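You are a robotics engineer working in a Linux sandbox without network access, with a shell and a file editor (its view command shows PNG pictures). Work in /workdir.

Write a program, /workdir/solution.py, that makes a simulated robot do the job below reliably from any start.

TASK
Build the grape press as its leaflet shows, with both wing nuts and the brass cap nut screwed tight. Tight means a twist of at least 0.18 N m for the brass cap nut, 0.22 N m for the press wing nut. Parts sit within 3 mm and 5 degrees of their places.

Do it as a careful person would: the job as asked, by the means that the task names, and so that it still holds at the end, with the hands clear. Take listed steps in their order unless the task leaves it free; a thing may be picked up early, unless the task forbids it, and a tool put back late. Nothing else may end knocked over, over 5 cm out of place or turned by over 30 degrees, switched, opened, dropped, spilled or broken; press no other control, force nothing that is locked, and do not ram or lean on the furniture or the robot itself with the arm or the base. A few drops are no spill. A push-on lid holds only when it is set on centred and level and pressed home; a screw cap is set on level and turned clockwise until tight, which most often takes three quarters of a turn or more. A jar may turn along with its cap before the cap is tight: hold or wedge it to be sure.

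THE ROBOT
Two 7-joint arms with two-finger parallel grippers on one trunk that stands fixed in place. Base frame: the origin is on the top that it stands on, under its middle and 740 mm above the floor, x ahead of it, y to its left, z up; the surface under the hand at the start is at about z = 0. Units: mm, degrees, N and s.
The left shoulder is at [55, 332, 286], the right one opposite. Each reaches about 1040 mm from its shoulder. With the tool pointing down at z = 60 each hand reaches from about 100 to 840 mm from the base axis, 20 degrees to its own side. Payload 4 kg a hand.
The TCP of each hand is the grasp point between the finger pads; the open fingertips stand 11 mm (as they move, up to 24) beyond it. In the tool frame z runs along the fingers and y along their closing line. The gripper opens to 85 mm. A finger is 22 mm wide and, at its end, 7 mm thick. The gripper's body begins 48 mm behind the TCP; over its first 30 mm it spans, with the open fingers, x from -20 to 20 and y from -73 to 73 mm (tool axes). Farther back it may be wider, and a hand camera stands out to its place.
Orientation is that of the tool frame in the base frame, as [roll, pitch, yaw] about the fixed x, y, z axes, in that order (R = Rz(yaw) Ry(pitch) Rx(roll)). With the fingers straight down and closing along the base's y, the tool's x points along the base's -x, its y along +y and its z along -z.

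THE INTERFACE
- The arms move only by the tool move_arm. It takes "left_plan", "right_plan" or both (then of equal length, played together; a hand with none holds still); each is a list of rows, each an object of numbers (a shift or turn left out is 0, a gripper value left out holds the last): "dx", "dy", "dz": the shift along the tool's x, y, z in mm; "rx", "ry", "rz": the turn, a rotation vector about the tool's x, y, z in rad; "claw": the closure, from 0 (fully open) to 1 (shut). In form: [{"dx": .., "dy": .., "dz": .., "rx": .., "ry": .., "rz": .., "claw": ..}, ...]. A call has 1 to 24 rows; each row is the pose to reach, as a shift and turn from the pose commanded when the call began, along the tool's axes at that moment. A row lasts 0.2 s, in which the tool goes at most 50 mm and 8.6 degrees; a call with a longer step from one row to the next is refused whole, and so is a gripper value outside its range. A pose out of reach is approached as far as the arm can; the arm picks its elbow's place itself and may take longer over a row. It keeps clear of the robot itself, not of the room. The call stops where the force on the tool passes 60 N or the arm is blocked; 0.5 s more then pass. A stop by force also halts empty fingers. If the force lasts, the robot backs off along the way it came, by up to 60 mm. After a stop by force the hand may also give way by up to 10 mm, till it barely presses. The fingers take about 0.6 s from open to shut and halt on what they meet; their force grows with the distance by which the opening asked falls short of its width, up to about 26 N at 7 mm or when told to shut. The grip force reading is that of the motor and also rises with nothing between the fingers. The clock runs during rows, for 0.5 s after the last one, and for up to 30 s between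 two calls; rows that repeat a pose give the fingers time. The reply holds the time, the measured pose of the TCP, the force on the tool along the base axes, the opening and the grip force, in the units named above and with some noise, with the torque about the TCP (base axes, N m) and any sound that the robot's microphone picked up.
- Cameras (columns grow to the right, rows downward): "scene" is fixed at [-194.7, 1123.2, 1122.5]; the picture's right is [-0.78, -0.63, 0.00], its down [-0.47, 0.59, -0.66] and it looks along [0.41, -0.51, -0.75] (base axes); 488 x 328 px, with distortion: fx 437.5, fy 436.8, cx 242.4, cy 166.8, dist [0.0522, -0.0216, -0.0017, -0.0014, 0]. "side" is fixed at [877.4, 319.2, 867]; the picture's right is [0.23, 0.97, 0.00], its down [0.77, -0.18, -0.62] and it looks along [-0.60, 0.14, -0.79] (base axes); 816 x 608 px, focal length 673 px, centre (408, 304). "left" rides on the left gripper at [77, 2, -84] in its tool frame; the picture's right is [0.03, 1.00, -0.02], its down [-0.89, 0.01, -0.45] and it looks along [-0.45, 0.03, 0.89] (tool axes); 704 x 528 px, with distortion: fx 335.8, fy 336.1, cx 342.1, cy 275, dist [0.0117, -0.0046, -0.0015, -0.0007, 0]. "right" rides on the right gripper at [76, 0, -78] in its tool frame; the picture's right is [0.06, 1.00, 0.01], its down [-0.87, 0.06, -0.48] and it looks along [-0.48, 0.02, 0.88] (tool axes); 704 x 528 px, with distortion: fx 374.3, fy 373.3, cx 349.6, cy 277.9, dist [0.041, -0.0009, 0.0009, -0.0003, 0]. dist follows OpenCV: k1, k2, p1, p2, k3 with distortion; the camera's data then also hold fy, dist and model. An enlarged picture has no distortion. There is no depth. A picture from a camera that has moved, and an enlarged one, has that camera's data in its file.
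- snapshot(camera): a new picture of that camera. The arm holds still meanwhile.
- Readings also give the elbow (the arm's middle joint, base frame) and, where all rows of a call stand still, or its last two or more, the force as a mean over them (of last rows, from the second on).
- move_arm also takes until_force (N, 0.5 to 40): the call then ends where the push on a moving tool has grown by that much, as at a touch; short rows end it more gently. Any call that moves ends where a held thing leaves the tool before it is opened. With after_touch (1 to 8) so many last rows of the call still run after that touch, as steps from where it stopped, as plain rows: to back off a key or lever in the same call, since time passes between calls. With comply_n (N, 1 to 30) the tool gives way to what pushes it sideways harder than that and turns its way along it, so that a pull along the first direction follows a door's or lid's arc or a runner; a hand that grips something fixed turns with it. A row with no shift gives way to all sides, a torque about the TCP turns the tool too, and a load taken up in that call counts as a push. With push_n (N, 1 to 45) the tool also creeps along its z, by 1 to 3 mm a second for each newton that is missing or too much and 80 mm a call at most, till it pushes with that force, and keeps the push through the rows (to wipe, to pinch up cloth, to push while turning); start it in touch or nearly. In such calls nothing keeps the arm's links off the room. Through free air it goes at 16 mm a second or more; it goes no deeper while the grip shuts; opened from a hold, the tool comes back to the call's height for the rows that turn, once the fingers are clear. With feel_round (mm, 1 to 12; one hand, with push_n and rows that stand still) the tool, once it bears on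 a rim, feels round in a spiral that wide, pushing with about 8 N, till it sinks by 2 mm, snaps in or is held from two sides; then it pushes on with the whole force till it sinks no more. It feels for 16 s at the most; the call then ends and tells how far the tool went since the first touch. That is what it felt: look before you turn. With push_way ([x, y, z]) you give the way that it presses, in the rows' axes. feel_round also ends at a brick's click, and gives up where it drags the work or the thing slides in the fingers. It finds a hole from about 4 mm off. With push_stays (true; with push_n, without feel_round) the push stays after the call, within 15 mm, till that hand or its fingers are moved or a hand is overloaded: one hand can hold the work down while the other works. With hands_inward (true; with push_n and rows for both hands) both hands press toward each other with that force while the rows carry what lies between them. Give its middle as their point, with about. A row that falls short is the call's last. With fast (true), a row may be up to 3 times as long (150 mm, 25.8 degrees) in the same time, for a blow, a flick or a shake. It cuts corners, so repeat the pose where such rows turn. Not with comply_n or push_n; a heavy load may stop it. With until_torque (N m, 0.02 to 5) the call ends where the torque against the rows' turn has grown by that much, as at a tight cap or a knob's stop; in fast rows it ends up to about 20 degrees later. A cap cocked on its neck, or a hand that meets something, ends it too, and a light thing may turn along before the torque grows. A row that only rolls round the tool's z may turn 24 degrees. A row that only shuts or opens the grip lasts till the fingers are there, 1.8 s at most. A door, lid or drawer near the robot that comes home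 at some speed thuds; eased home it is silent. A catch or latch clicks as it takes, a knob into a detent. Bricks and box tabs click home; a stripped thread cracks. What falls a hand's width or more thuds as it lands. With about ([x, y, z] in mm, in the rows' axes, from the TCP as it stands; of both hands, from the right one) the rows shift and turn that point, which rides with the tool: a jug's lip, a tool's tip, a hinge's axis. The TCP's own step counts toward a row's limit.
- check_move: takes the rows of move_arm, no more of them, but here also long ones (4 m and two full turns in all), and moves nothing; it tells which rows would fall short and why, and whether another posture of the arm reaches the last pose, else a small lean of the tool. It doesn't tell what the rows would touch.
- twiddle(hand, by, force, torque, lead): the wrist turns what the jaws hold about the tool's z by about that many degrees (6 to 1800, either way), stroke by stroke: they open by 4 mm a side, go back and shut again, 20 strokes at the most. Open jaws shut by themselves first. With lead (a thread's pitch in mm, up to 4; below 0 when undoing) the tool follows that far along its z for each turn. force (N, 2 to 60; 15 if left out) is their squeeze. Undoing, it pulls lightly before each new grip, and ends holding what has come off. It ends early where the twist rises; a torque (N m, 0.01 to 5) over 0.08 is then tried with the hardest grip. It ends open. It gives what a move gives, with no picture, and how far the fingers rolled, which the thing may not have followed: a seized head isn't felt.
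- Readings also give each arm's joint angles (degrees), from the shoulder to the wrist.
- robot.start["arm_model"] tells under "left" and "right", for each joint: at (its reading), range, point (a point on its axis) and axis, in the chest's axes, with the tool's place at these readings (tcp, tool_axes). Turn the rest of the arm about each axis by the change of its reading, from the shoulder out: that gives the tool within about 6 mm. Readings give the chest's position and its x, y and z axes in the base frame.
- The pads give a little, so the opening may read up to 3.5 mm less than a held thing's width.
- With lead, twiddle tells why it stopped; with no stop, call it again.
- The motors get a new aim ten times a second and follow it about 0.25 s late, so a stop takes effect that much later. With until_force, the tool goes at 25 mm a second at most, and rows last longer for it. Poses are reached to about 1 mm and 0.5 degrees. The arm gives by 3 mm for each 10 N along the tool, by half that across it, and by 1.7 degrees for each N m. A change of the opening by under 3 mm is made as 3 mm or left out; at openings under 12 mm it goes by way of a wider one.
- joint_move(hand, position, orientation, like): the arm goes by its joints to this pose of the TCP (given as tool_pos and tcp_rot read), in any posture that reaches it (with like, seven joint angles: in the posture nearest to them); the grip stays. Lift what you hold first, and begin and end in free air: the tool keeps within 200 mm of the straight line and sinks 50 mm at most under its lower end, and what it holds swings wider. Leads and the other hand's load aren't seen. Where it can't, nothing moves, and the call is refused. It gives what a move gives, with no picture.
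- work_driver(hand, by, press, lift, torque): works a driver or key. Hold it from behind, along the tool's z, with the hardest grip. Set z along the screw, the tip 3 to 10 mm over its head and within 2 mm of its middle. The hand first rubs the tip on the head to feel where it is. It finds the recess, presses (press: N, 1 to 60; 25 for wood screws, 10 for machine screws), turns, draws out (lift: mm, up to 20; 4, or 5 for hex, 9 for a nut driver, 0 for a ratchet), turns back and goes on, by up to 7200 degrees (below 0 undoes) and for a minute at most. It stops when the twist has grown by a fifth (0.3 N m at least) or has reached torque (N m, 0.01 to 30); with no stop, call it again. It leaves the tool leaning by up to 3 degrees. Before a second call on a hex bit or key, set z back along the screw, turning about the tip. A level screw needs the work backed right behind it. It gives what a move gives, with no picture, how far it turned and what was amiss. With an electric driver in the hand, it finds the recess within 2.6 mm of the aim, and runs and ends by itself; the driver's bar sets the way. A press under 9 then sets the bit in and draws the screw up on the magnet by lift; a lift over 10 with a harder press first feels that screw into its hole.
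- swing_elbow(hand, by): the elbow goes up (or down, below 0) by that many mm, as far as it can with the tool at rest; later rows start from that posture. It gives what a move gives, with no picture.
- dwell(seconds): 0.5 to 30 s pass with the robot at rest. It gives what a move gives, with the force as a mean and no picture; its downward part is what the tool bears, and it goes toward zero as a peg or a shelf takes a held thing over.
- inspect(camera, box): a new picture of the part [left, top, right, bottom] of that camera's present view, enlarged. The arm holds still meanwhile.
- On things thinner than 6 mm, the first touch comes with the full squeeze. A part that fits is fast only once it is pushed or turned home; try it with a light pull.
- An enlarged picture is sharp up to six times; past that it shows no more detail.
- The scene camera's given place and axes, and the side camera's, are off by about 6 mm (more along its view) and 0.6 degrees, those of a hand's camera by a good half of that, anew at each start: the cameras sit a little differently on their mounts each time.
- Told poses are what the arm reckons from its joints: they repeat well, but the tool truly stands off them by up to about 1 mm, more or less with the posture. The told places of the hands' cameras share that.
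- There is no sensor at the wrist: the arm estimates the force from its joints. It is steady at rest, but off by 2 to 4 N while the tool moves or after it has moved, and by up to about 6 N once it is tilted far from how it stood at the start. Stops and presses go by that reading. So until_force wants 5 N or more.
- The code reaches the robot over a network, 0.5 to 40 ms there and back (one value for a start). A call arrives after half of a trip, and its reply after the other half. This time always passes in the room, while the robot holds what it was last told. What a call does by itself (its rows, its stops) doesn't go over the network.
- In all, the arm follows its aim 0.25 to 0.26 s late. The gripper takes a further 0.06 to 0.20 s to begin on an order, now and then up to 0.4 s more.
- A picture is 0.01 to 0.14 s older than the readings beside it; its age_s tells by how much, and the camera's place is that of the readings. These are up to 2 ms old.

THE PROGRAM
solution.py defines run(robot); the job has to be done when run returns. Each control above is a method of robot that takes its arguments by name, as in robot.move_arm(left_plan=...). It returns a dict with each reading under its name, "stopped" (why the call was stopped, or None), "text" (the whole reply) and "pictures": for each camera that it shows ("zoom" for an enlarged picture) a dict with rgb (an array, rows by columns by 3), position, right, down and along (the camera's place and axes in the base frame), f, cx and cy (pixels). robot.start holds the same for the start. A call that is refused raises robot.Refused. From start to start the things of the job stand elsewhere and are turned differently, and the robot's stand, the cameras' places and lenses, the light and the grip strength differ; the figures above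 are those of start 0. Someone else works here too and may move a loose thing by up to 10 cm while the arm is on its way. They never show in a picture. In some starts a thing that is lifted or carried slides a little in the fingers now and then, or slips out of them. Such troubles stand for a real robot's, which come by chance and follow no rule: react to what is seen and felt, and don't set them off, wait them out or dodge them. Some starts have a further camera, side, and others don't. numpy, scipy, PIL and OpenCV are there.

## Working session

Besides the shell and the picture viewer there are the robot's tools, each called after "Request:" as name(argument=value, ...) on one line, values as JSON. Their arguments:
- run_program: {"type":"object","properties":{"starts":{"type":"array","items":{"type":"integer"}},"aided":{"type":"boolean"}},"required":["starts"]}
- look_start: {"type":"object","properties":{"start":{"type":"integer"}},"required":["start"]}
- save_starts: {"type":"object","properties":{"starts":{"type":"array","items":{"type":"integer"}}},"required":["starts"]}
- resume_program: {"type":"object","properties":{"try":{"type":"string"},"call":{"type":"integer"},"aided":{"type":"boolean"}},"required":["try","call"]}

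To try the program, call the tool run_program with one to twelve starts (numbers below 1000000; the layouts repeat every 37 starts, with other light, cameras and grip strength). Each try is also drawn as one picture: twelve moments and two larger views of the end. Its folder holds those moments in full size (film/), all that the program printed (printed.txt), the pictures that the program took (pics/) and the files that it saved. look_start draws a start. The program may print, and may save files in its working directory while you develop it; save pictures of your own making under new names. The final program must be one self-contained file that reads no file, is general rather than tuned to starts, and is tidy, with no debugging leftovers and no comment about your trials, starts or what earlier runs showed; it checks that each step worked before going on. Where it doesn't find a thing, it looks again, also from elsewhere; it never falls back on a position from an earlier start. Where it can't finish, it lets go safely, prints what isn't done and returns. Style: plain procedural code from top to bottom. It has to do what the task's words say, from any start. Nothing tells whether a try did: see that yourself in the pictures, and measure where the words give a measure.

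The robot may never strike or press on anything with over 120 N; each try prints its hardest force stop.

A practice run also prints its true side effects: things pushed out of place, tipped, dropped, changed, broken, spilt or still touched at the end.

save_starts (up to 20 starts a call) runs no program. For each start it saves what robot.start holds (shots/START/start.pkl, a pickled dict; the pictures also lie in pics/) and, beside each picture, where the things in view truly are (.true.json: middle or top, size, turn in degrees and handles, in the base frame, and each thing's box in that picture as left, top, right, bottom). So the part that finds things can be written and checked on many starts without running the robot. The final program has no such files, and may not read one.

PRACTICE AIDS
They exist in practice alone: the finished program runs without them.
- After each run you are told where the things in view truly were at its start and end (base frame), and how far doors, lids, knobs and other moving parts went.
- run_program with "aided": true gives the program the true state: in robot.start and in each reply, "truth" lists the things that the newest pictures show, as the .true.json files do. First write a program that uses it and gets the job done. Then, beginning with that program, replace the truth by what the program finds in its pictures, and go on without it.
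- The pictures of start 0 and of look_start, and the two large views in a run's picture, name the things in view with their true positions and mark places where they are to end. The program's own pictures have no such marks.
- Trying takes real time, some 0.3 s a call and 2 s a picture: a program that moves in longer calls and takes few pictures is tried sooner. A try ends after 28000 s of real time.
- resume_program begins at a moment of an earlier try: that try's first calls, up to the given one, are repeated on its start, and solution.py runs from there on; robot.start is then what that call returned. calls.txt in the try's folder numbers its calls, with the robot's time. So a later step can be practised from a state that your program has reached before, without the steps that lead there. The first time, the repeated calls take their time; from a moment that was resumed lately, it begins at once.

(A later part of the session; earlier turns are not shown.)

```bash
cd /workdir; python3 -c "
import pickle,json,glob
d=pickle.load(open('shots/0/start.pkl','rb'))
for k,v in d.items():
    if k=='pictures':
        for c,p in v.items(): print(c,{a:(b if a!='rgb' else b.shape) for a,b in p.items()})
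    else: print(k,':',v)
for s in range(20):
    d=pickle.load(open(f'shots/{s}/start.pkl','rb'))
    th={}
    for f in glob.glob(f'shots/{s}/pics/*.true.json'):
        for t in json.load(open(f))['things']:
            th[(t['name'],tuple(t.get('centre',t.get('top'))))]=t
    print('START',s,{c:(p['rgb'].shape[:2],p['f']) for c,p in d['pictures'].items()},d['left_tool_pos'],d['right_tool_pos'],d['chest position'])
    ns=0
    for k,t in sorted(th.items()):
        if k[0]=='oak stave':
            ns+=1
            if ns>1: continue
        print('   ',{a:b for a,b in t.items() if a!='box'})
"
```

```text
stopped : None
text : time_s: 0.0
left_tool_pos: [170.3, 662.3, 327.3]
left_tcp_rot: [180.0, 0.0, -180.0]
left_force: [0.0, 0.0, 0.0]
left_torque: [0.0, 0.0, 0.0]
left_grip_width: 85.1
left_gripper_force: 0.1
left_joint angles: [-63.8, 5.7, 9.0, 96.8, -0.9, 77.6, -107.1]
left_elbow: [74.0, 371.1, 704.0]
right_tool_pos: [371.5, 61.2, 245.8]
right_tcp_rot: [-180.0, 0.1, -180.0]
right_force: [0.0, 0.0, 0.0]
right_torque: [0.0, 0.0, 0.0]
right_grip_width: 85.1
right_gripper_force: 0.0
right_joint angles: [51.0, 28.6, -0.6, 79.9, 0.3, 71.4, 128.4]
right_elbow: [191.2, -176.8, 654.9]
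chest position: [-0.1, -0.3, 285.7]
chest axes: [[1.0, 0.0, 0.0], [0.0, 1.0, 0.0], [0.0, 0.0, 1.0]]
time_s : 0.0
left_tool_pos : [170.3, 662.3, 327.3]
left_tcp_rot : [180.0, 0.0, -180.0]
left_force : [0.0, 0.0, 0.0]
left_torque : [0.0, 0.0, 0.0]
left_grip_width : 85.1
left_gripper_force : 0.1
left_joint angles : [-63.8, 5.7, 9.0, 96.8, -0.9, 77.6, -107.1]
left_elbow : [74.0, 371.1, 704.0]
right_tool_pos : [371.5, 61.2, 245.8]
right_tcp_rot : [-180.0, 0.1, -180.0]
right_force : [0.0, 0.0, 0.0]
right_torque : [0.0, 0.0, 0.0]
right_grip_width : 85.1
right_gripper_force : 0.0
right_joint angles : [51.0, 28.6, -0.6, 79.9, 0.3, 71.4, 128.4]
right_elbow : [191.2, -176.8, 654.9]
chest position : [-0.1, -0.3, 285.7]
chest axes : [[1.0, 0.0, 0.0], [0.0, 1.0, 0.0], [0.0, 0.0, 1.0]]
scene {'position': array([-194.7, 1123.2, 1122.5]), 'right': array([-0.7797, -0.6261,  0.    ]), 'down': array([-0.471 ,  0.5865, -0.6589]), 'along': array([ 0.4126, -0.5138, -0.7522]), 'f': 437.5, 'cx': 242.4, 'cy': 166.8, 'fy': 436.8, 'dist': array([ 0.0522, -0.0216, -0.0017, -0.0014,  0.    ]), 'model': 'radial', 'age_s': 0.076, 'rgb': (328, 488, 3)}
right {'position': array([296.4,  60.9, 323.7]), 'right': array([-0.0594,  0.9981, -0.0128]), 'down': array([0.874 , 0.0582, 0.4825]), 'along': array([ 0.4824,  0.0174, -0.8758]), 'f': 374.3, 'cx': 349.6, 'cy': 277.9, 'fy': 373.3, 'dist': array([ 0.041 , -0.0009,  0.0009, -0.0003,  0.    ]), 'model': 'radial', 'age_s': 0.032, 'rgb': (528, 704, 3)}
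left {'position': array([ 92.4, 665.5, 412.1]), 'right': array([-0.0263,  0.9995,  0.0182]), 'down': array([0.8944, 0.0154, 0.4471]), 'along': array([ 0.4466,  0.0281, -0.8943]), 'f': 335.8, 'cx': 342.1, 'cy': 275.0, 'fy': 336.1, 'dist': array([ 0.0117, -0.0046, -0.0015, -0.0007,  0.    ]), 'model': 'radial', 'age_s': 0.035, 'rgb': (528, 704, 3)}
side {'position': array([877.4, 319.2, 867. ]), 'right': array([0.227 , 0.9739, 0.    ]), 'down': array([ 0.767 , -0.1788, -0.6163]), 'along': array([-0.6002,  0.1399, -0.7875]), 'f': 673.3, 'cx': 408.0, 'cy': 304.0, 'age_s': 0.114, 'rgb': (608, 816, 3)}
arm_model : {'left': {'at': [-63.79, 5.7, 9.03, 96.77, -0.92, 77.61, -107.06], 'range': [[-175.0, 175.0], [-126.0, 126.0], [-175.0, 175.0], [2.0, 145.0], [-175.0, 175.0], [-117.0, 117.0], [-175.0, 175.0]], 'point': [[60.0, 330.0, -128.3], [55.2, 332.4, 0.0], [58.7, 353.9, 209.4], [74.0, 370.8, 418.6], [139.7, 563.6, 373.8], [170.1, 662.4, 351.0], [170.3, 662.3, 183.6]], 'axis': [[0.0, 0.0, -1.0], [-0.8972, 0.4416, 0.0], [0.0439, 0.0891, 0.9951], [-0.9551, 0.296, 0.0156], [0.2859, 0.9339, -0.2147], [-0.9562, 0.2927, -0.0001], [0.0001, -0.0002, -1.0]], 'slides': [False, False, False, False, False, False, False], 'tcp': [170.3, 662.3, 41.5], 'tool_axes': [[-1.0, -0.0007, -0.0001], [-0.0007, 1.0, -0.0002], [0.0001, -0.0002, -1.0]]}, 'right': {'at': [50.98, 28.64, -0.56, 79.89, 0.32, 71.41, 128.45], 'range': [[-175.0, 175.0], [-126.0, 126.0], [-175.0, 175.0], [2.0, 145.0], [-175.0, 175.0], [-117.0, 117.0], [-175.0, 175.0]], 'point': [[60.0, -330.0, -128.3], [64.2, -333.4, 0.0], [132.6, -259.0, 184.7], [191.1, -176.7, 369.3], [309.0, -17.9, 303.1], [371.3, 60.8, 269.4], [371.3, 61.0, 102.0]], 'axis': [[0.0, 0.0, 1.0], [-0.777, 0.6296, 0.0], [-0.3018, -0.3724, -0.8776], [-0.7823, 0.6229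, 0.0047], [-0.5894, -0.7427, 0.3178], [-0.7834, 0.6215, -0.0006], [-0.0011, -0.0004, 1.0]], 'slides': [False, False, False, False, False, False, False], 'tcp': [371.5, 61.1, -40.1], 'tool_axes': [[-1.0, -0.0004, -0.0011], [-0.0004, 1.0, 0.0004], [0.0011, 0.0004, -1.0]]}}
START 0 {'scene': ((328, 488), 437.5), 'right': ((528, 704), 374.3), 'left': ((528, 704), 335.8), 'side': ((608, 816), 673.3)} [170.3, 662.3, 327.3] [371.5, 61.2, 245.8] [-0.1, -0.3, 285.7]
    {'name': 'basket hoop', 'centre': [396.0, 248.0, 15.0], 'size': [129.0, 129.0, 31.0], 'yaw': 88.0, 'tilt': 0, 'foot_top_z': [0.0, 30.0]}
    {'name': 'grape press base', 'centre': [265.0, 442.0, 90.0], 'size': [213.0, 181.0, 181.0], 'yaw': -70.0, 'tilt': 0, 'foot_top_z': [0.0, 180.0]}
    {'name': 'oak stave', 'centre': [369.0, 699.0, 55.0], 'size': [26.0, 9.0, 93.0], 'yaw': -38.0, 'tilt': 0, 'foot_top_z': [9.0, 102.0]}
    {'name': 'press crossbar', 'centre': [225.0, 633.0, 46.0], 'size': [218.0, 87.0, 93.0], 'yaw': 21.0, 'tilt': 0, 'foot_top_z': [0.0, 93.0]}
    {'name': 'spindle handle', 'centre': [406.0, 498.0, 6.0], 'size': [113.0, 20.0, 13.0], 'yaw': 167.0, 'tilt': 0, 'foot_top_z': [0.0, 13.0]}
    {'name': 'strainer disc', 'centre': [235.0, 197.0, 11.0], 'size': [87.0, 87.0, 22.0], 'yaw': -69.0, 'tilt': 0, 'foot_top_z': [0.0, 22.0]}
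    {'name': 'thick washer', 'centre': [151.0, 398.0, 3.0], 'size': [23.0, 23.0, 7.0], 'yaw': -87.0, 'tilt': 0, 'foot_top_z': [0.0, 7.0]}
START 1 {'scene': ((328, 488), 446.3), 'right': ((528, 704), 369.4), 'left': ((528, 704), 398.9), 'side': ((608, 816), 835.2)} [475.4, 263.2, 274.2] [446.1, -111.6, 314.9] [0.0, -0.1, 285.7]
    {'name': 'basket hoop', 'centre': [499.0, -228.0, 12.0], 'size': [131.0, 131.0, 31.0], 'yaw': 96.0, 'tilt': 0, 'foot_top_z': [-4.0, 27.0]}
    {'name': 'grape press base', 'centre': [365.0, 41.0, 88.0], 'size': [217.0, 184.0, 184.0], 'yaw': -122.0, 'tilt': 0, 'foot_top_z': [-4.0, 180.0]}
    {'name': 'oak stave', 'centre': [491.0, 342.0, 53.0], 'size': [26.0, 9.0, 94.0], 'yaw': -62.0, 'tilt': 0, 'foot_top_z': [6.0, 100.0]}
    {'name': 'press crossbar', 'centre': [301.0, 303.0, 44.0], 'size': [223.0, 89.0, 95.0], 'yaw': -10.0, 'tilt': 0, 'foot_top_z': [-4.0, 91.0]}
    {'name': 'spindle handle', 'centre': [547.0, 94.0, 3.0], 'size': [115.0, 21.0, 13.0], 'yaw': 103.0, 'tilt': 0, 'foot_top_z': [-4.0, 9.0]}
    {'name': 'strainer disc', 'centre': [104.0, 116.0, 7.0], 'size': [89.0, 89.0, 23.0], 'yaw': -154.0, 'tilt': 0, 'foot_top_z': [-4.0, 19.0]}
    {'name': 'thick washer', 'centre': [356.0, -105.0, 0.0], 'size': [24.0, 24.0, 8.0], 'yaw': 32.0, 'tilt': 0, 'foot_top_z': [-4.0, 4.0]}
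START 2 {'scene': ((328, 488), 347.9), 'right': ((528, 704), 312.8), 'left': ((528, 704), 350.6), 'side': ((608, 816), 835.2)} [424.2, 177.7, 356.1] [431.0, -159.7, 298.5] [-0.2, 0.1, 285.9]
    {'name': 'basket hoop', 'centre': [489.0, -187.0, 8.0], 'size': [129.0, 129.0, 31.0], 'yaw': -92.0, 'tilt': 0, 'foot_top_z': [-7.0, 24.0]}
    {'name': 'grape press base', 'centre': [308.0, 28.0, 83.0], 'size': [213.0, 180.0, 180.0], 'yaw': -97.0, 'tilt': 0, 'foot_top_z': [-7.0, 174.0]}
    {'name': 'oak stave', 'centre': [197.0, 194.0, 49.0], 'size': [26.0, 9.0, 93.0], 'yaw': 133.0, 'tilt': 0, 'foot_top_z': [2.0, 95.0]}
    {'name': 'press crossbar', 'centre': [525.0, 270.0, 40.0], 'size': [218.0, 87.0, 93.0], 'yaw': -36.0, 'tilt': 0, 'foot_top_z': [-7.0, 87.0]}
    {'name': 'spindle handle', 'centre': [494.0, -11.0, 0.0], 'size': [113.0, 20.0, 13.0], 'yaw': -124.0, 'tilt': 0, 'foot_top_z': [-7.0, 6.0]}
    {'name': 'strainer disc', 'centre': [186.0, -194.0, 4.0], 'size': [87.0, 87.0, 22.0], 'yaw': -62.0, 'tilt': 0, 'foot_top_z': [-7.0, 15.0]}
    {'name': 'thick washer', 'centre': [313.0, -259.0, -3.0], 'size': [23.0, 23.0, 7.0], 'yaw': 123.0, 'tilt': 0, 'foot_top_z': [-7.0, 1.0]}
START 3 {'scene': ((328, 488), 419.0), 'right': ((528, 704), 336.6), 'left': ((528, 704), 376.9), 'side': ((608, 816), 756.5)} [427.7, 167.4, 289.3] [442.1, -124.6, 321.7] [-0.1, -0.0, 285.7]
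    {'name': 'basket hoop', 'centre': [61.0, -156.0, 14.0], 'size': [130.0, 130.0, 31.0], 'yaw': 180.0, 'tilt': 0, 'foot_top_z': [-1.0, 30.0]}
    {'name': 'grape press base', 'centre': [296.0, -35.0, 90.0], 'size': [216.0, 183.0, 183.0], 'yaw': -96.0, 'tilt': 0, 'foot_top_z': [-1.0, 182.0]}
    {'name': 'oak stave', 'centre': [447.0, 252.0, 55.0], 'size': [26.0, 9.0, 94.0], 'yaw': -52.0, 'tilt': 0, 'foot_top_z': [8.0, 102.0]}
    {'name': 'press crossbar', 'centre': [241.0, 192.0, 46.0], 'size': [221.0, 88.0, 95.0], 'yaw': -149.0, 'tilt': 0, 'foot_top_z': [-1.0, 94.0]}
    {'name': 'spindle handle', 'centre': [411.0, -166.0, 6.0], 'size': [114.0, 21.0, 13.0], 'yaw': -142.0, 'tilt': 0, 'foot_top_z': [-1.0, 12.0]}
    {'name': 'strainer disc', 'centre': [530.0, -290.0, 10.0], 'size': [88.0, 88.0, 23.0], 'yaw': -76.0, 'tilt': 0, 'foot_top_z': [-1.0, 21.0]}
    {'name': 'thick washer', 'centre': [256.0, -437.0, 3.0], 'size': [23.0, 23.0, 8.0], 'yaw': -169.0, 'tilt': 0, 'foot_top_z': [-1.0, 6.0]}
START 4 {'scene': ((328, 488), 358.3), 'right': ((528, 704), 313.0), 'left': ((528, 704), 392.2), 'side': ((608, 816), 681.3)} [476.4, 260.9, 285.8] [436.8, -143.1, 325.9] [0.1, -0.1, 285.6]
    {'name': 'basket hoop', 'centre': [490.0, -150.0, 17.0], 'size': [146.0, 146.0, 35.0], 'yaw': -68.0, 'tilt': 0, 'foot_top_z': [0.0, 35.0]}
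    {'name': 'grape press base', 'centre': [345.0, 48.0, 102.0], 'size': [241.0, 204.0, 204.0], 'yaw': -72.0, 'tilt': 0, 'foot_top_z': [0.0, 204.0]}
    {'name': 'oak stave', 'centre': [264.0, 299.0, 63.0], 'size': [29.0, 10.0, 105.0], 'yaw': 98.0, 'tilt': 0, 'foot_top_z': [11.0, 115.0]}
    {'name': 'press crossbar', 'centre': [596.0, 298.0, 53.0], 'size': [247.0, 98.0, 106.0], 'yaw': 94.0, 'tilt': 0, 'foot_top_z': [0.0, 106.0]}
    {'name': 'spindle handle', 'centre': [509.0, 0.0, 7.0], 'size': [128.0, 23.0, 15.0], 'yaw': 125.0, 'tilt': 0, 'foot_top_z': [0.0, 15.0]}
    {'name': 'strainer disc', 'centre': [287.0, -111.0, 13.0], 'size': [98.0, 98.0, 25.0], 'yaw': 69.0, 'tilt': 0, 'foot_top_z': [0.0, 25.0]}
    {'name': 'thick washer', 'centre': [257.0, -233.0, 4.0], 'size': [26.0, 26.0, 8.0], 'yaw': -111.0, 'tilt': 0, 'foot_top_z': [0.0, 8.0]}
START 5 {'scene': ((328, 488), 343.7), 'right': ((528, 704), 363.0), 'left': ((528, 704), 350.8), 'side': ((608, 816), 680.3)} [475.5, 262.3, 286.8] [426.5, -171.9, 363.3] [-0.0, -0.1, 285.8]
    {'name': 'basket hoop', 'centre': [663.0, 102.0, 14.0], 'size': [137.0, 137.0, 33.0], 'yaw': 3.0, 'tilt': 0, 'foot_top_z': [-3.0, 30.0]}
    {'name': 'grape press base', 'centre': [447.0, -102.0, 94.0], 'size': [227.0, 193.0, 193.0], 'yaw': -125.0, 'tilt': 0, 'foot_top_z': [-3.0, 190.0]}
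    {'name': 'oak stave', 'centre': [156.0, 189.0, 57.0], 'size': [28.0, 10.0, 99.0], 'yaw': -78.0, 'tilt': 0, 'foot_top_z': [7.0, 106.0]}
    {'name': 'press crossbar', 'centre': [196.0, -136.0, 47.0], 'size': [233.0, 93.0, 100.0], 'yaw': -72.0, 'tilt': 0, 'foot_top_z': [-3.0, 97.0]}
    {'name': 'spindle handle', 'centre': [446.0, 142.0, 4.0], 'size': [121.0, 22.0, 14.0], 'yaw': -150.0, 'tilt': 0, 'foot_top_z': [-3.0, 11.0]}
    {'name': 'strainer disc', 'centre': [656.0, -200.0, 9.0], 'size': [93.0, 93.0, 24.0], 'yaw': -160.0, 'tilt': 0, 'foot_top_z': [-3.0, 21.0]}
    {'name': 'thick washer', 'centre': [635.0, -16.0, 1.0], 'size': [25.0, 25.0, 8.0], 'yaw': -108.0, 'tilt': 0, 'foot_top_z': [-3.0, 5.0]}
START 6 {'scene': ((328, 488), 398.9), 'right': ((528, 704), 365.3), 'left': ((528, 704), 389.7), 'side': ((608, 816), 722.2)} [438.9, 137.1, 285.7] [440.7, -318.3, 281.4] [-0.0, 0.0, 285.9]
    {'name': 'basket hoop', 'centre': [560.0, -212.0, 13.0], 'size': [134.0, 134.0, 32.0], 'yaw': -69.0, 'tilt': 0, 'foot_top_z': [-3.0, 29.0]}
    {'name': 'grape press base', 'centre': [341.0, -25.0, 91.0], 'size': [222.0, 188.0, 188.0], 'yaw': -86.0, 'tilt': 0, 'foot_top_z': [-3.0, 185.0]}
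    {'name': 'oak stave', 'centre': [169.0, 184.0, 55.0], 'size': [27.0, 10.0, 97.0], 'yaw': 121.0, 'tilt': 0, 'foot_top_z': [6.0, 103.0]}
    {'name': 'press crossbar', 'centre': [476.0, 238.0, 45.0], 'size': [228.0, 91.0, 97.0], 'yaw': -63.0, 'tilt': 0, 'foot_top_z': [-3.0, 94.0]}
    {'name': 'spindle handle', 'centre': [509.0, 36.0, 3.0], 'size': [118.0, 21.0, 14.0], 'yaw': 1.0, 'tilt': 0, 'foot_top_z': [-3.0, 10.0]}
    {'name': 'strainer disc', 'centre': [123.0, -178.0, 8.0], 'size': [91.0, 91.0, 23.0], 'yaw': -148.0, 'tilt': 0, 'foot_top_z': [-3.0, 20.0]}
    {'name': 'thick washer', 'centre': [262.0, -314.0, 1.0], 'size': [24.0, 24.0, 8.0], 'yaw': -6.0, 'tilt': 0, 'foot_top_z': [-3.0, 4.0]}
START 7 {'scene': ((328, 488), 380.2), 'right': ((528, 704), 331.7), 'left': ((528, 704), 349.2), 'side': ((608, 816), 835.2)} [433.6, 152.4, 351.1] [412.7, -202.2, 368.1] [-0.0, -0.1, 285.9]
    {'name': 'basket hoop', 'centre': [565.0, -144.0, 8.0], 'size': [136.0, 136.0, 32.0], 'yaw': -155.0, 'tilt': 0, 'foot_top_z': [-8.0, 24.0]}
    {'name': 'grape press base', 'centre': [311.0, -71.0, 87.0], 'size': [225.0, 190.0, 190.0], 'yaw': -65.0, 'tilt': 0, 'foot_top_z': [-8.0, 183.0]}
    {'name': 'oak stave', 'centre': [38.0, 182.0, 51.0], 'size': [27.0, 10.0, 98.0], 'yaw': 99.0, 'tilt': 0, 'foot_top_z': [2.0, 100.0]}
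    {'name': 'press crossbar', 'centre': [293.0, 212.0, 41.0], 'size': [230.0, 92.0, 99.0], 'yaw': -54.0, 'tilt': 0, 'foot_top_z': [-8.0, 91.0]}
    {'name': 'spindle handle', 'centre': [454.0, 11.0, -1.0], 'size': [119.0, 21.0, 14.0], 'yaw': 135.0, 'tilt': 0, 'foot_top_z': [-8.0, 6.0]}
    {'name': 'strainer disc', 'centre': [133.0, -209.0, 4.0], 'size': [92.0, 92.0, 23.0], 'yaw': 4.0, 'tilt': 0, 'foot_top_z': [-8.0, 16.0]}
    {'name': 'thick washer', 'centre': [357.0, -227.0, -4.0], 'size': [24.0, 24.0, 8.0], 'yaw': 95.0, 'tilt': 0, 'foot_top_z': [-8.0, 0.0]}
START 8 {'scene': ((328, 488), 336.5), 'right': ((528, 704), 375.5), 'left': ((528, 704), 368.5), 'side': ((608, 816), 835.2)} [412.5, 203.5, 281.7] [365.9, -87.3, 339.2] [0.2, -0.0, 285.7]
    {'name': 'basket hoop', 'centre': [397.0, -202.0, 7.0], 'size': [130.0, 130.0, 31.0], 'yaw': -64.0, 'tilt': 0, 'foot_top_z': [-8.0, 23.0]}
    {'name': 'grape press base', 'centre': [294.0, 58.0, 83.0], 'size': [215.0, 182.0, 182.0], 'yaw': -91.0, 'tilt': 0, 'foot_top_z': [-8.0, 174.0]}
    {'name': 'oak stave', 'centre': [453.0, 298.0, 48.0], 'size': [26.0, 9.0, 93.0], 'yaw': 57.0, 'tilt': 0, 'foot_top_z': [1.0, 95.0]}
    {'name': 'press crossbar', 'centre': [291.0, 301.0, 39.0], 'size': [220.0, 88.0, 94.0], 'yaw': 164.0, 'tilt': 0, 'foot_top_z': [-8.0, 86.0]}
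    {'name': 'spindle handle', 'centre': [473.0, -20.0, -1.0], 'size': [114.0, 21.0, 13.0], 'yaw': -66.0, 'tilt': 0, 'foot_top_z': [-8.0, 5.0]}
    {'name': 'strainer disc', 'centre': [204.0, -141.0, 3.0], 'size': [88.0, 88.0, 22.0], 'yaw': -171.0, 'tilt': 0, 'foot_top_z': [-8.0, 14.0]}
    {'name': 'thick washer', 'centre': [137.0, -19.0, -4.0], 'size': [23.0, 23.0, 7.0], 'yaw': -4.0, 'tilt': 0, 'foot_top_z': [-8.0, 0.0]}
START 9 {'scene': ((328, 488), 414.6), 'right': ((528, 704), 401.5), 'left': ((528, 704), 375.1), 'side': ((608, 816), 835.2)} [460.3, 538.7, 344.0] [376.1, 10.8, 319.8] [-0.1, -0.1, 285.8]
    {'name': 'basket hoop', 'centre': [373.0, 376.0, 14.0], 'size': [137.0, 137.0, 32.0], 'yaw': -66.0, 'tilt': 0, 'foot_top_z': [-2.0, 31.0]}
    {'name': 'grape press base', 'centre': [162.0, 560.0, 94.0], 'size': [226.0, 192.0, 192.0], 'yaw': -90.0, 'tilt': 0, 'foot_top_z': [-2.0, 190.0]}
    {'name': 'oak stave', 'centre': [-10.0, 800.0, 57.0], 'size': [28.0, 10.0, 98.0], 'yaw': -84.0, 'tilt': 0, 'foot_top_z': [8.0, 106.0]}
    {'name': 'press crossbar', 'centre': [293.0, 793.0, 48.0], 'size': [232.0, 92.0, 99.0], 'yaw': -66.0, 'tilt': 0, 'foot_top_z': [-2.0, 97.0]}
    {'name': 'spindle handle', 'centre': [348.0, 627.0, 5.0], 'size': [120.0, 22.0, 14.0], 'yaw': -178.0, 'tilt': 0, 'foot_top_z': [-2.0, 12.0]}
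    {'name': 'strainer disc', 'centre': [-18.0, 439.0, 10.0], 'size': [92.0, 92.0, 24.0], 'yaw': 155.0, 'tilt': 0, 'foot_top_z': [-2.0, 22.0]}
    {'name': 'thick washer', 'centre': [160.0, 340.0, 2.0], 'size': [25.0, 25.0, 8.0], 'yaw': -106.0, 'tilt': 0, 'foot_top_z': [-2.0, 6.0]}
START 10 {'scene': ((328, 488), 305.1), 'right': ((528, 704), 351.1), 'left': ((528, 704), 386.0), 'side': ((608, 816), 835.2)} [540.2, 55.1, 294.7] [472.9, -508.4, 310.1] [0.1, -0.0, 285.6]
    {'name': 'basket hoop', 'centre': [387.0, -355.0, 9.0], 'size': [130.0, 130.0, 31.0], 'yaw': -114.0, 'tilt': 0, 'foot_top_z': [-6.0, 24.0]}
    {'name': 'grape press base', 'centre': [274.0, -113.0, 84.0], 'size': [215.0, 182.0, 182.0], 'yaw': -121.0, 'tilt': 0, 'foot_top_z': [-6.0, 175.0]}
    {'name': 'oak stave', 'centre': [113.0, 162.0, 49.0], 'size': [26.0, 9.0, 93.0], 'yaw': -125.0, 'tilt': 0, 'foot_top_z': [3.0, 96.0]}
    {'name': 'press crossbar', 'centre': [505.0, -20.0, 41.0], 'size': [220.0, 88.0, 94.0], 'yaw': -88.0, 'tilt': 0, 'foot_top_z': [-6.0, 88.0]}
    {'name': 'spindle handle', 'centre': [467.0, -196.0, 0.0], 'size': [114.0, 21.0, 13.0], 'yaw': 38.0, 'tilt': 0, 'foot_top_z': [-6.0, 7.0]}
    {'name': 'strainer disc', 'centre': [74.0, -142.0, 5.0], 'size': [88.0, 88.0, 22.0], 'yaw': 80.0, 'tilt': 0, 'foot_top_z': [-6.0, 16.0]}
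    {'name': 'thick washer', 'centre': [253.0, -284.0, -3.0], 'size': [23.0, 23.0, 7.0], 'yaw': 23.0, 'tilt': 0, 'foot_top_z': [-6.0, 1.0]}
START 11 {'scene': ((328, 488), 282.8), 'right': ((528, 704), 334.1), 'left': ((528, 704), 344.9), 'side': ((608, 816), 695.6)} [476.2, 582.4, 274.7] [373.9, 41.9, 340.5] [-0.1, -0.2, 285.9]
    {'name': 'basket hoop', 'centre': [333.0, 54.0, 13.0], 'size': [131.0, 131.0, 31.0], 'yaw': 161.0, 'tilt': 0, 'foot_top_z': [-3.0, 28.0]}
    {'name': 'grape press base', 'centre': [392.0, 326.0, 89.0], 'size': [217.0, 184.0, 184.0], 'yaw': -96.0, 'tilt': 0, 'foot_top_z': [-3.0, 181.0]}
    {'name': 'oak stave', 'centre': [619.0, 654.0, 54.0], 'size': [26.0, 9.0, 94.0], 'yaw': 2.0, 'tilt': 0, 'foot_top_z': [7.0, 101.0]}
    {'name': 'press crossbar', 'centre': [358.0, 606.0, 45.0], 'size': [222.0, 89.0, 95.0], 'yaw': 145.0, 'tilt': 0, 'foot_top_z': [-3.0, 92.0]}
    {'name': 'spindle handle', 'centre': [546.0, 308.0, 4.0], 'size': [115.0, 21.0, 13.0], 'yaw': 43.0, 'tilt': 0, 'foot_top_z': [-3.0, 11.0]}
    {'name': 'strainer disc', 'centre': [493.0, 75.0, 9.0], 'size': [89.0, 89.0, 23.0], 'yaw': 157.0, 'tilt': 0, 'foot_top_z': [-3.0, 20.0]}
    {'name': 'thick washer', 'centre': [190.0, 257.0, 1.0], 'size': [24.0, 24.0, 8.0], 'yaw': -156.0, 'tilt': 0, 'foot_top_z': [-3.0, 5.0]}
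START 12 {'scene': ((328, 488), 335.1), 'right': ((528, 704), 357.7), 'left': ((528, 704), 389.3), 'side': ((608, 816), 817.8)} [443.6, 607.3, 289.5] [372.6, 47.8, 240.5] [0.2, -0.1, 285.8]
    {'name': 'basket hoop', 'centre': [459.0, 109.0, 10.0], 'size': [129.0, 129.0, 31.0], 'yaw': -91.0, 'tilt': 0, 'foot_top_z': [-5.0, 26.0]}
    {'name': 'grape press base', 'centre': [403.0, 314.0, 85.0], 'size': [213.0, 180.0, 180.0], 'yaw': -117.0, 'tilt': 0, 'foot_top_z': [-5.0, 176.0]}
    {'name': 'oak stave', 'centre': [567.0, 470.0, 51.0], 'size': [26.0, 9.0, 93.0], 'yaw': -23.0, 'tilt': 0, 'foot_top_z': [4.0, 97.0]}
    {'name': 'press crossbar', 'centre': [406.0, 551.0, 42.0], 'size': [218.0, 87.0, 93.0], 'yaw': -161.0, 'tilt': 0, 'foot_top_z': [-5.0, 89.0]}
    {'name': 'spindle handle', 'centre': [560.0, 273.0, 2.0], 'size': [113.0, 20.0, 13.0], 'yaw': 95.0, 'tilt': 0, 'foot_top_z': [-5.0, 8.0]}
    {'name': 'strainer disc', 'centre': [287.0, 71.0, 6.0], 'size': [87.0, 87.0, 22.0], 'yaw': -108.0, 'tilt': 0, 'foot_top_z': [-5.0, 17.0]}
    {'name': 'thick washer', 'centre': [118.0, 149.0, -1.0], 'size': [23.0, 23.0, 7.0], 'yaw': -176.0, 'tilt': 0, 'foot_top_z': [-5.0, 2.0]}
START 13 {'scene': ((328, 488), 455.3), 'right': ((528, 704), 377.2), 'left': ((528, 704), 352.5), 'side': ((608, 816), 630.8)} [167.6, 662.5, 365.8] [374.5, 33.0, 353.9] [-0.0, 0.2, 285.8]
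    {'name': 'basket hoop', 'centre': [497.0, 238.0, 16.0], 'size': [139.0, 139.0, 33.0], 'yaw': 78.0, 'tilt': 0, 'foot_top_z': [0.0, 33.0]}
    {'name': 'grape press base', 'centre': [382.0, 442.0, 97.0], 'size': [230.0, 195.0, 195.0], 'yaw': -87.0, 'tilt': 0, 'foot_top_z': [0.0, 194.0]}
    {'name': 'oak stave', 'centre': [236.0, 638.0, 60.0], 'size': [28.0, 10.0, 100.0], 'yaw': 82.0, 'tilt': 0, 'foot_top_z': [10.0, 109.0]}
    {'name': 'press crossbar', 'centre': [652.0, 668.0, 50.0], 'size': [236.0, 94.0, 101.0], 'yaw': 70.0, 'tilt': 0, 'foot_top_z': [0.0, 101.0]}
    {'name': 'spindle handle', 'centre': [524.0, 418.0, 7.0], 'size': [122.0, 22.0, 14.0], 'yaw': 70.0, 'tilt': 0, 'foot_top_z': [0.0, 14.0]}
    {'name': 'strainer disc', 'centre': [220.0, 246.0, 12.0], 'size': [94.0, 94.0, 24.0], 'yaw': -17.0, 'tilt': 0, 'foot_top_z': [0.0, 24.0]}
    {'name': 'thick washer', 'centre': [337.0, 98.0, 4.0], 'size': [25.0, 25.0, 8.0], 'yaw': 42.0, 'tilt': 0, 'foot_top_z': [0.0, 8.0]}
START 14 {'scene': ((328, 488), 433.2), 'right': ((528, 704), 382.5), 'left': ((528, 704), 311.2), 'side': ((608, 816), 625.7)} [451.4, 536.7, 341.4] [375.3, 26.6, 350.4] [0.0, -0.1, 285.8]
    {'name': 'basket hoop', 'centre': [149.0, 138.0, 11.0], 'size': [138.0, 138.0, 33.0], 'yaw': 5.0, 'tilt': 0, 'foot_top_z': [-5.0, 28.0]}
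    {'name': 'grape press base', 'centre': [368.0, 127.0, 92.0], 'size': [228.0, 194.0, 194.0], 'yaw': -126.0, 'tilt': 0, 'foot_top_z': [-5.0, 188.0]}
    {'name': 'oak stave', 'centre': [594.0, 456.0, 54.0], 'size': [28.0, 10.0, 99.0], 'yaw': 7.0, 'tilt': 0, 'foot_top_z': [5.0, 104.0]}
    {'name': 'press crossbar', 'centre': [431.0, 351.0, 45.0], 'size': [234.0, 93.0, 100.0], 'yaw': -33.0, 'tilt': 0, 'foot_top_z': [-5.0, 95.0]}
    {'name': 'spindle handle', 'centre': [578.0, 129.0, 2.0], 'size': [121.0, 22.0, 14.0], 'yaw': 78.0, 'tilt': 0, 'foot_top_z': [-5.0, 9.0]}
    {'name': 'strainer disc', 'centre': [303.0, -92.0, 7.0], 'size': [93.0, 93.0, 24.0], 'yaw': 68.0, 'tilt': 0, 'foot_top_z': [-5.0, 19.0]}
    {'name': 'thick washer', 'centre': [139.0, -93.0, -1.0], 'size': [25.0, 25.0, 8.0], 'yaw': 7.0, 'tilt': 0, 'foot_top_z': [-5.0, 3.0]}
START 15 {'scene': ((328, 488), 343.8), 'right': ((528, 704), 327.1), 'left': ((528, 704), 350.1), 'side': ((608, 816), 706.2)} [424.4, 482.7, 372.2] [369.6, 71.3, 327.2] [0.0, -0.1, 285.9]
    {'name': 'basket hoop', 'centre': [415.0, 100.0, 10.0], 'size': [137.0, 137.0, 33.0], 'yaw': 83.0, 'tilt': 0, 'foot_top_z': [-7.0, 26.0]}
    {'name': 'grape press base', 'centre': [336.0, 370.0, 90.0], 'size': [227.0, 192.0, 192.0], 'yaw': -11.0, 'tilt': 0, 'foot_top_z': [-7.0, 186.0]}
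    {'name': 'oak stave', 'centre': [312.0, 520.0, 53.0], 'size': [28.0, 10.0, 99.0], 'yaw': 76.0, 'tilt': 0, 'foot_top_z': [3.0, 102.0]}
    {'name': 'press crossbar', 'centre': [608.0, 507.0, 43.0], 'size': [233.0, 93.0, 100.0], 'yaw': -111.0, 'tilt': 0, 'foot_top_z': [-7.0, 93.0]}
    {'name': 'spindle handle', 'centre': [508.0, 208.0, 0.0], 'size': [120.0, 22.0, 14.0], 'yaw': 160.0, 'tilt': 0, 'foot_top_z': [-7.0, 7.0]}
    {'name': 'strainer disc', 'centre': [162.0, 186.0, 5.0], 'size': [93.0, 93.0, 24.0], 'yaw': 85.0, 'tilt': 0, 'foot_top_z': [-7.0, 17.0]}
    {'name': 'thick washer', 'centre': [145.0, 27.0, -3.0], 'size': [25.0, 25.0, 8.0], 'yaw': -56.0, 'tilt': 0, 'foot_top_z': [-7.0, 1.0]}
START 16 {'scene': ((328, 488), 437.5), 'right': ((528, 704), 357.7), 'left': ((528, 704), 349.3), 'side': ((608, 816), 817.7)} [418.0, 191.7, 341.6] [442.5, -122.0, 326.6] [0.0, 0.0, 286.0]
    {'name': 'basket hoop', 'centre': [487.0, -192.0, 8.0], 'size': [135.0, 135.0, 32.0], 'yaw': -70.0, 'tilt': 0, 'foot_top_z': [-8.0, 24.0]}
    {'name': 'grape press base', 'centre': [380.0, 8.0, 86.0], 'size': [223.0, 189.0, 189.0], 'yaw': -91.0, 'tilt': 0, 'foot_top_z': [-8.0, 181.0]}
    {'name': 'oak stave', 'centre': [409.0, 383.0, 50.0], 'size': [27.0, 10.0, 97.0], 'yaw': 40.0, 'tilt': 0, 'foot_top_z': [1.0, 98.0]}
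    {'name': 'press crossbar', 'centre': [214.0, 212.0, 41.0], 'size': [229.0, 91.0, 98.0], 'yaw': 23.0, 'tilt': 0, 'foot_top_z': [-8.0, 90.0]}
    {'name': 'spindle handle', 'centre': [546.0, 8.0, -1.0], 'size': [118.0, 21.0, 14.0], 'yaw': 88.0, 'tilt': 0, 'foot_top_z': [-8.0, 5.0]}
    {'name': 'strainer disc', 'centre': [124.0, 25.0, 3.0], 'size': [91.0, 91.0, 23.0], 'yaw': 66.0, 'tilt': 0, 'foot_top_z': [-8.0, 15.0]}
    {'name': 'thick washer', 'centre': [357.0, -277.0, -4.0], 'size': [24.0, 24.0, 8.0], 'yaw': -108.0, 'tilt': 0, 'foot_top_z': [-8.0, -1.0]}
START 17 {'scene': ((328, 488), 453.0), 'right': ((528, 704), 328.1), 'left': ((528, 704), 390.4), 'side': ((608, 816), 669.0)} [456.2, 57.5, 368.2] [363.8, -280.0, 336.3] [-0.1, 0.1, 285.8]
    {'name': 'basket hoop', 'centre': [396.0, -340.0, 6.0], 'size': [133.0, 133.0, 32.0], 'yaw': 177.0, 'tilt': 0, 'foot_top_z': [-10.0, 22.0]}
    {'name': 'grape press base', 'centre': [294.0, -93.0, 84.0], 'size': [221.0, 187.0, 187.0], 'yaw': -90.0, 'tilt': 0, 'foot_top_z': [-10.0, 177.0]}
    {'name': 'oak stave', 'centre': [360.0, 147.0, 48.0], 'size': [27.0, 10.0, 96.0], 'yaw': -52.0, 'tilt': 0, 'foot_top_z': [0.0, 96.0]}
    {'name': 'press crossbar', 'centre': [154.0, 172.0, 39.0], 'size': [226.0, 90.0, 97.0], 'yaw': -149.0, 'tilt': 0, 'foot_top_z': [-10.0, 87.0]}
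    {'name': 'spindle handle', 'centre': [485.0, -137.0, -3.0], 'size': [117.0, 21.0, 13.0], 'yaw': 104.0, 'tilt': 0, 'foot_top_z': [-10.0, 4.0]}
    {'name': 'strainer disc', 'centre': [-2.0, -141.0, 2.0], 'size': [90.0, 90.0, 23.0], 'yaw': 116.0, 'tilt': 0, 'foot_top_z': [-10.0, 13.0]}
    {'name': 'thick washer', 'centre': [212.0, -334.0, -6.0], 'size': [24.0, 24.0, 8.0], 'yaw': -157.0, 'tilt': 0, 'foot_top_z': [-10.0, -2.0]}
START 18 {'scene': ((328, 488), 327.6), 'right': ((528, 704), 355.3), 'left': ((528, 704), 310.2), 'side': ((608, 816), 626.0)} [449.5, 96.5, 278.4] [438.9, -321.0, 304.6] [-0.2, -0.0, 285.8]
    {'name': 'basket hoop', 'centre': [465.0, -314.0, 14.0], 'size': [136.0, 136.0, 32.0], 'yaw': -125.0, 'tilt': 0, 'foot_top_z': [-2.0, 30.0]}
    {'name': 'grape press base', 'centre': [231.0, -60.0, 94.0], 'size': [226.0, 191.0, 191.0], 'yaw': 172.0, 'tilt': 0, 'foot_top_z': [-2.0, 189.0]}
    {'name': 'oak stave', 'centre': [100.0, 192.0, 57.0], 'size': [27.0, 10.0, 98.0], 'yaw': 108.0, 'tilt': 0, 'foot_top_z': [8.0, 106.0]}
    {'name': 'press crossbar', 'centre': [258.0, 343.0, 48.0], 'size': [232.0, 92.0, 99.0], 'yaw': 172.0, 'tilt': 0, 'foot_top_z': [-2.0, 97.0]}
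    {'name': 'spindle handle', 'centre': [426.0, -36.0, 5.0], 'size': [120.0, 22.0, 14.0], 'yaw': -112.0, 'tilt': 0, 'foot_top_z': [-2.0, 12.0]}
    {'name': 'strainer disc', 'centre': [288.0, -215.0, 10.0], 'size': [92.0, 92.0, 24.0], 'yaw': -106.0, 'tilt': 0, 'foot_top_z': [-2.0, 21.0]}
    {'name': 'thick washer', 'centre': [457.0, -123.0, 2.0], 'size': [25.0, 25.0, 8.0], 'yaw': -31.0, 'tilt': 0, 'foot_top_z': [-2.0, 6.0]}
START 19 {'scene': ((328, 488), 372.8), 'right': ((528, 704), 382.7), 'left': ((528, 704), 344.1), 'side': ((608, 816), 835.2)} [414.2, 471.1, 334.7] [374.6, -32.7, 316.0] [-0.1, 0.1, 285.7]
    {'name': 'basket hoop', 'centre': [98.0, 144.0, 14.0], 'size': [144.0, 144.0, 34.0], 'yaw': -79.0, 'tilt': 0, 'foot_top_z': [-3.0, 32.0]}
    {'name': 'grape press base', 'centre': [291.0, 84.0, 98.0], 'size': [238.0, 202.0, 202.0], 'yaw': -102.0, 'tilt': 0, 'foot_top_z': [-3.0, 199.0]}
    {'name': 'oak stave', 'centre': [465.0, 327.0, 59.0], 'size': [29.0, 10.0, 103.0], 'yaw': -54.0, 'tilt': 0, 'foot_top_z': [8.0, 111.0]}
    {'name': 'press crossbar', 'centre': [267.0, 280.0, 50.0], 'size': [244.0, 97.0, 104.0], 'yaw': 1.0, 'tilt': 0, 'foot_top_z': [-3.0, 102.0]}
    {'name': 'spindle handle', 'centre': [434.0, 90.0, 5.0], 'size': [126.0, 23.0, 14.0], 'yaw': -109.0, 'tilt': 0, 'foot_top_z': [-3.0, 12.0]}
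    {'name': 'strainer disc', 'centre': [366.0, -157.0, 10.0], 'size': [97.0, 97.0, 25.0], 'yaw': -53.0, 'tilt': 0, 'foot_top_z': [-3.0, 22.0]}
    {'name': 'thick washer', 'centre': [451.0, -253.0, 2.0], 'size': [26.0, 26.0, 8.0], 'yaw': -97.0, 'tilt': 0, 'foot_top_z': [-3.0, 6.0]}
```

```bash
cd /workdir; mkdir -p tmp; python3 -c "
import cv2,numpy as np
for k in range(0,20,4):
    ims=[cv2.resize(cv2.imread(f'shots/{s}/pics/000_side.png'),(816,608)) for s in range(k,k+4)]
    cv2.imwrite(f'tmp/side{k}.png',np.vstack([np.hstack(ims[:2]),np.hstack(ims[2:])]))
"
```

```text
(no output)
```

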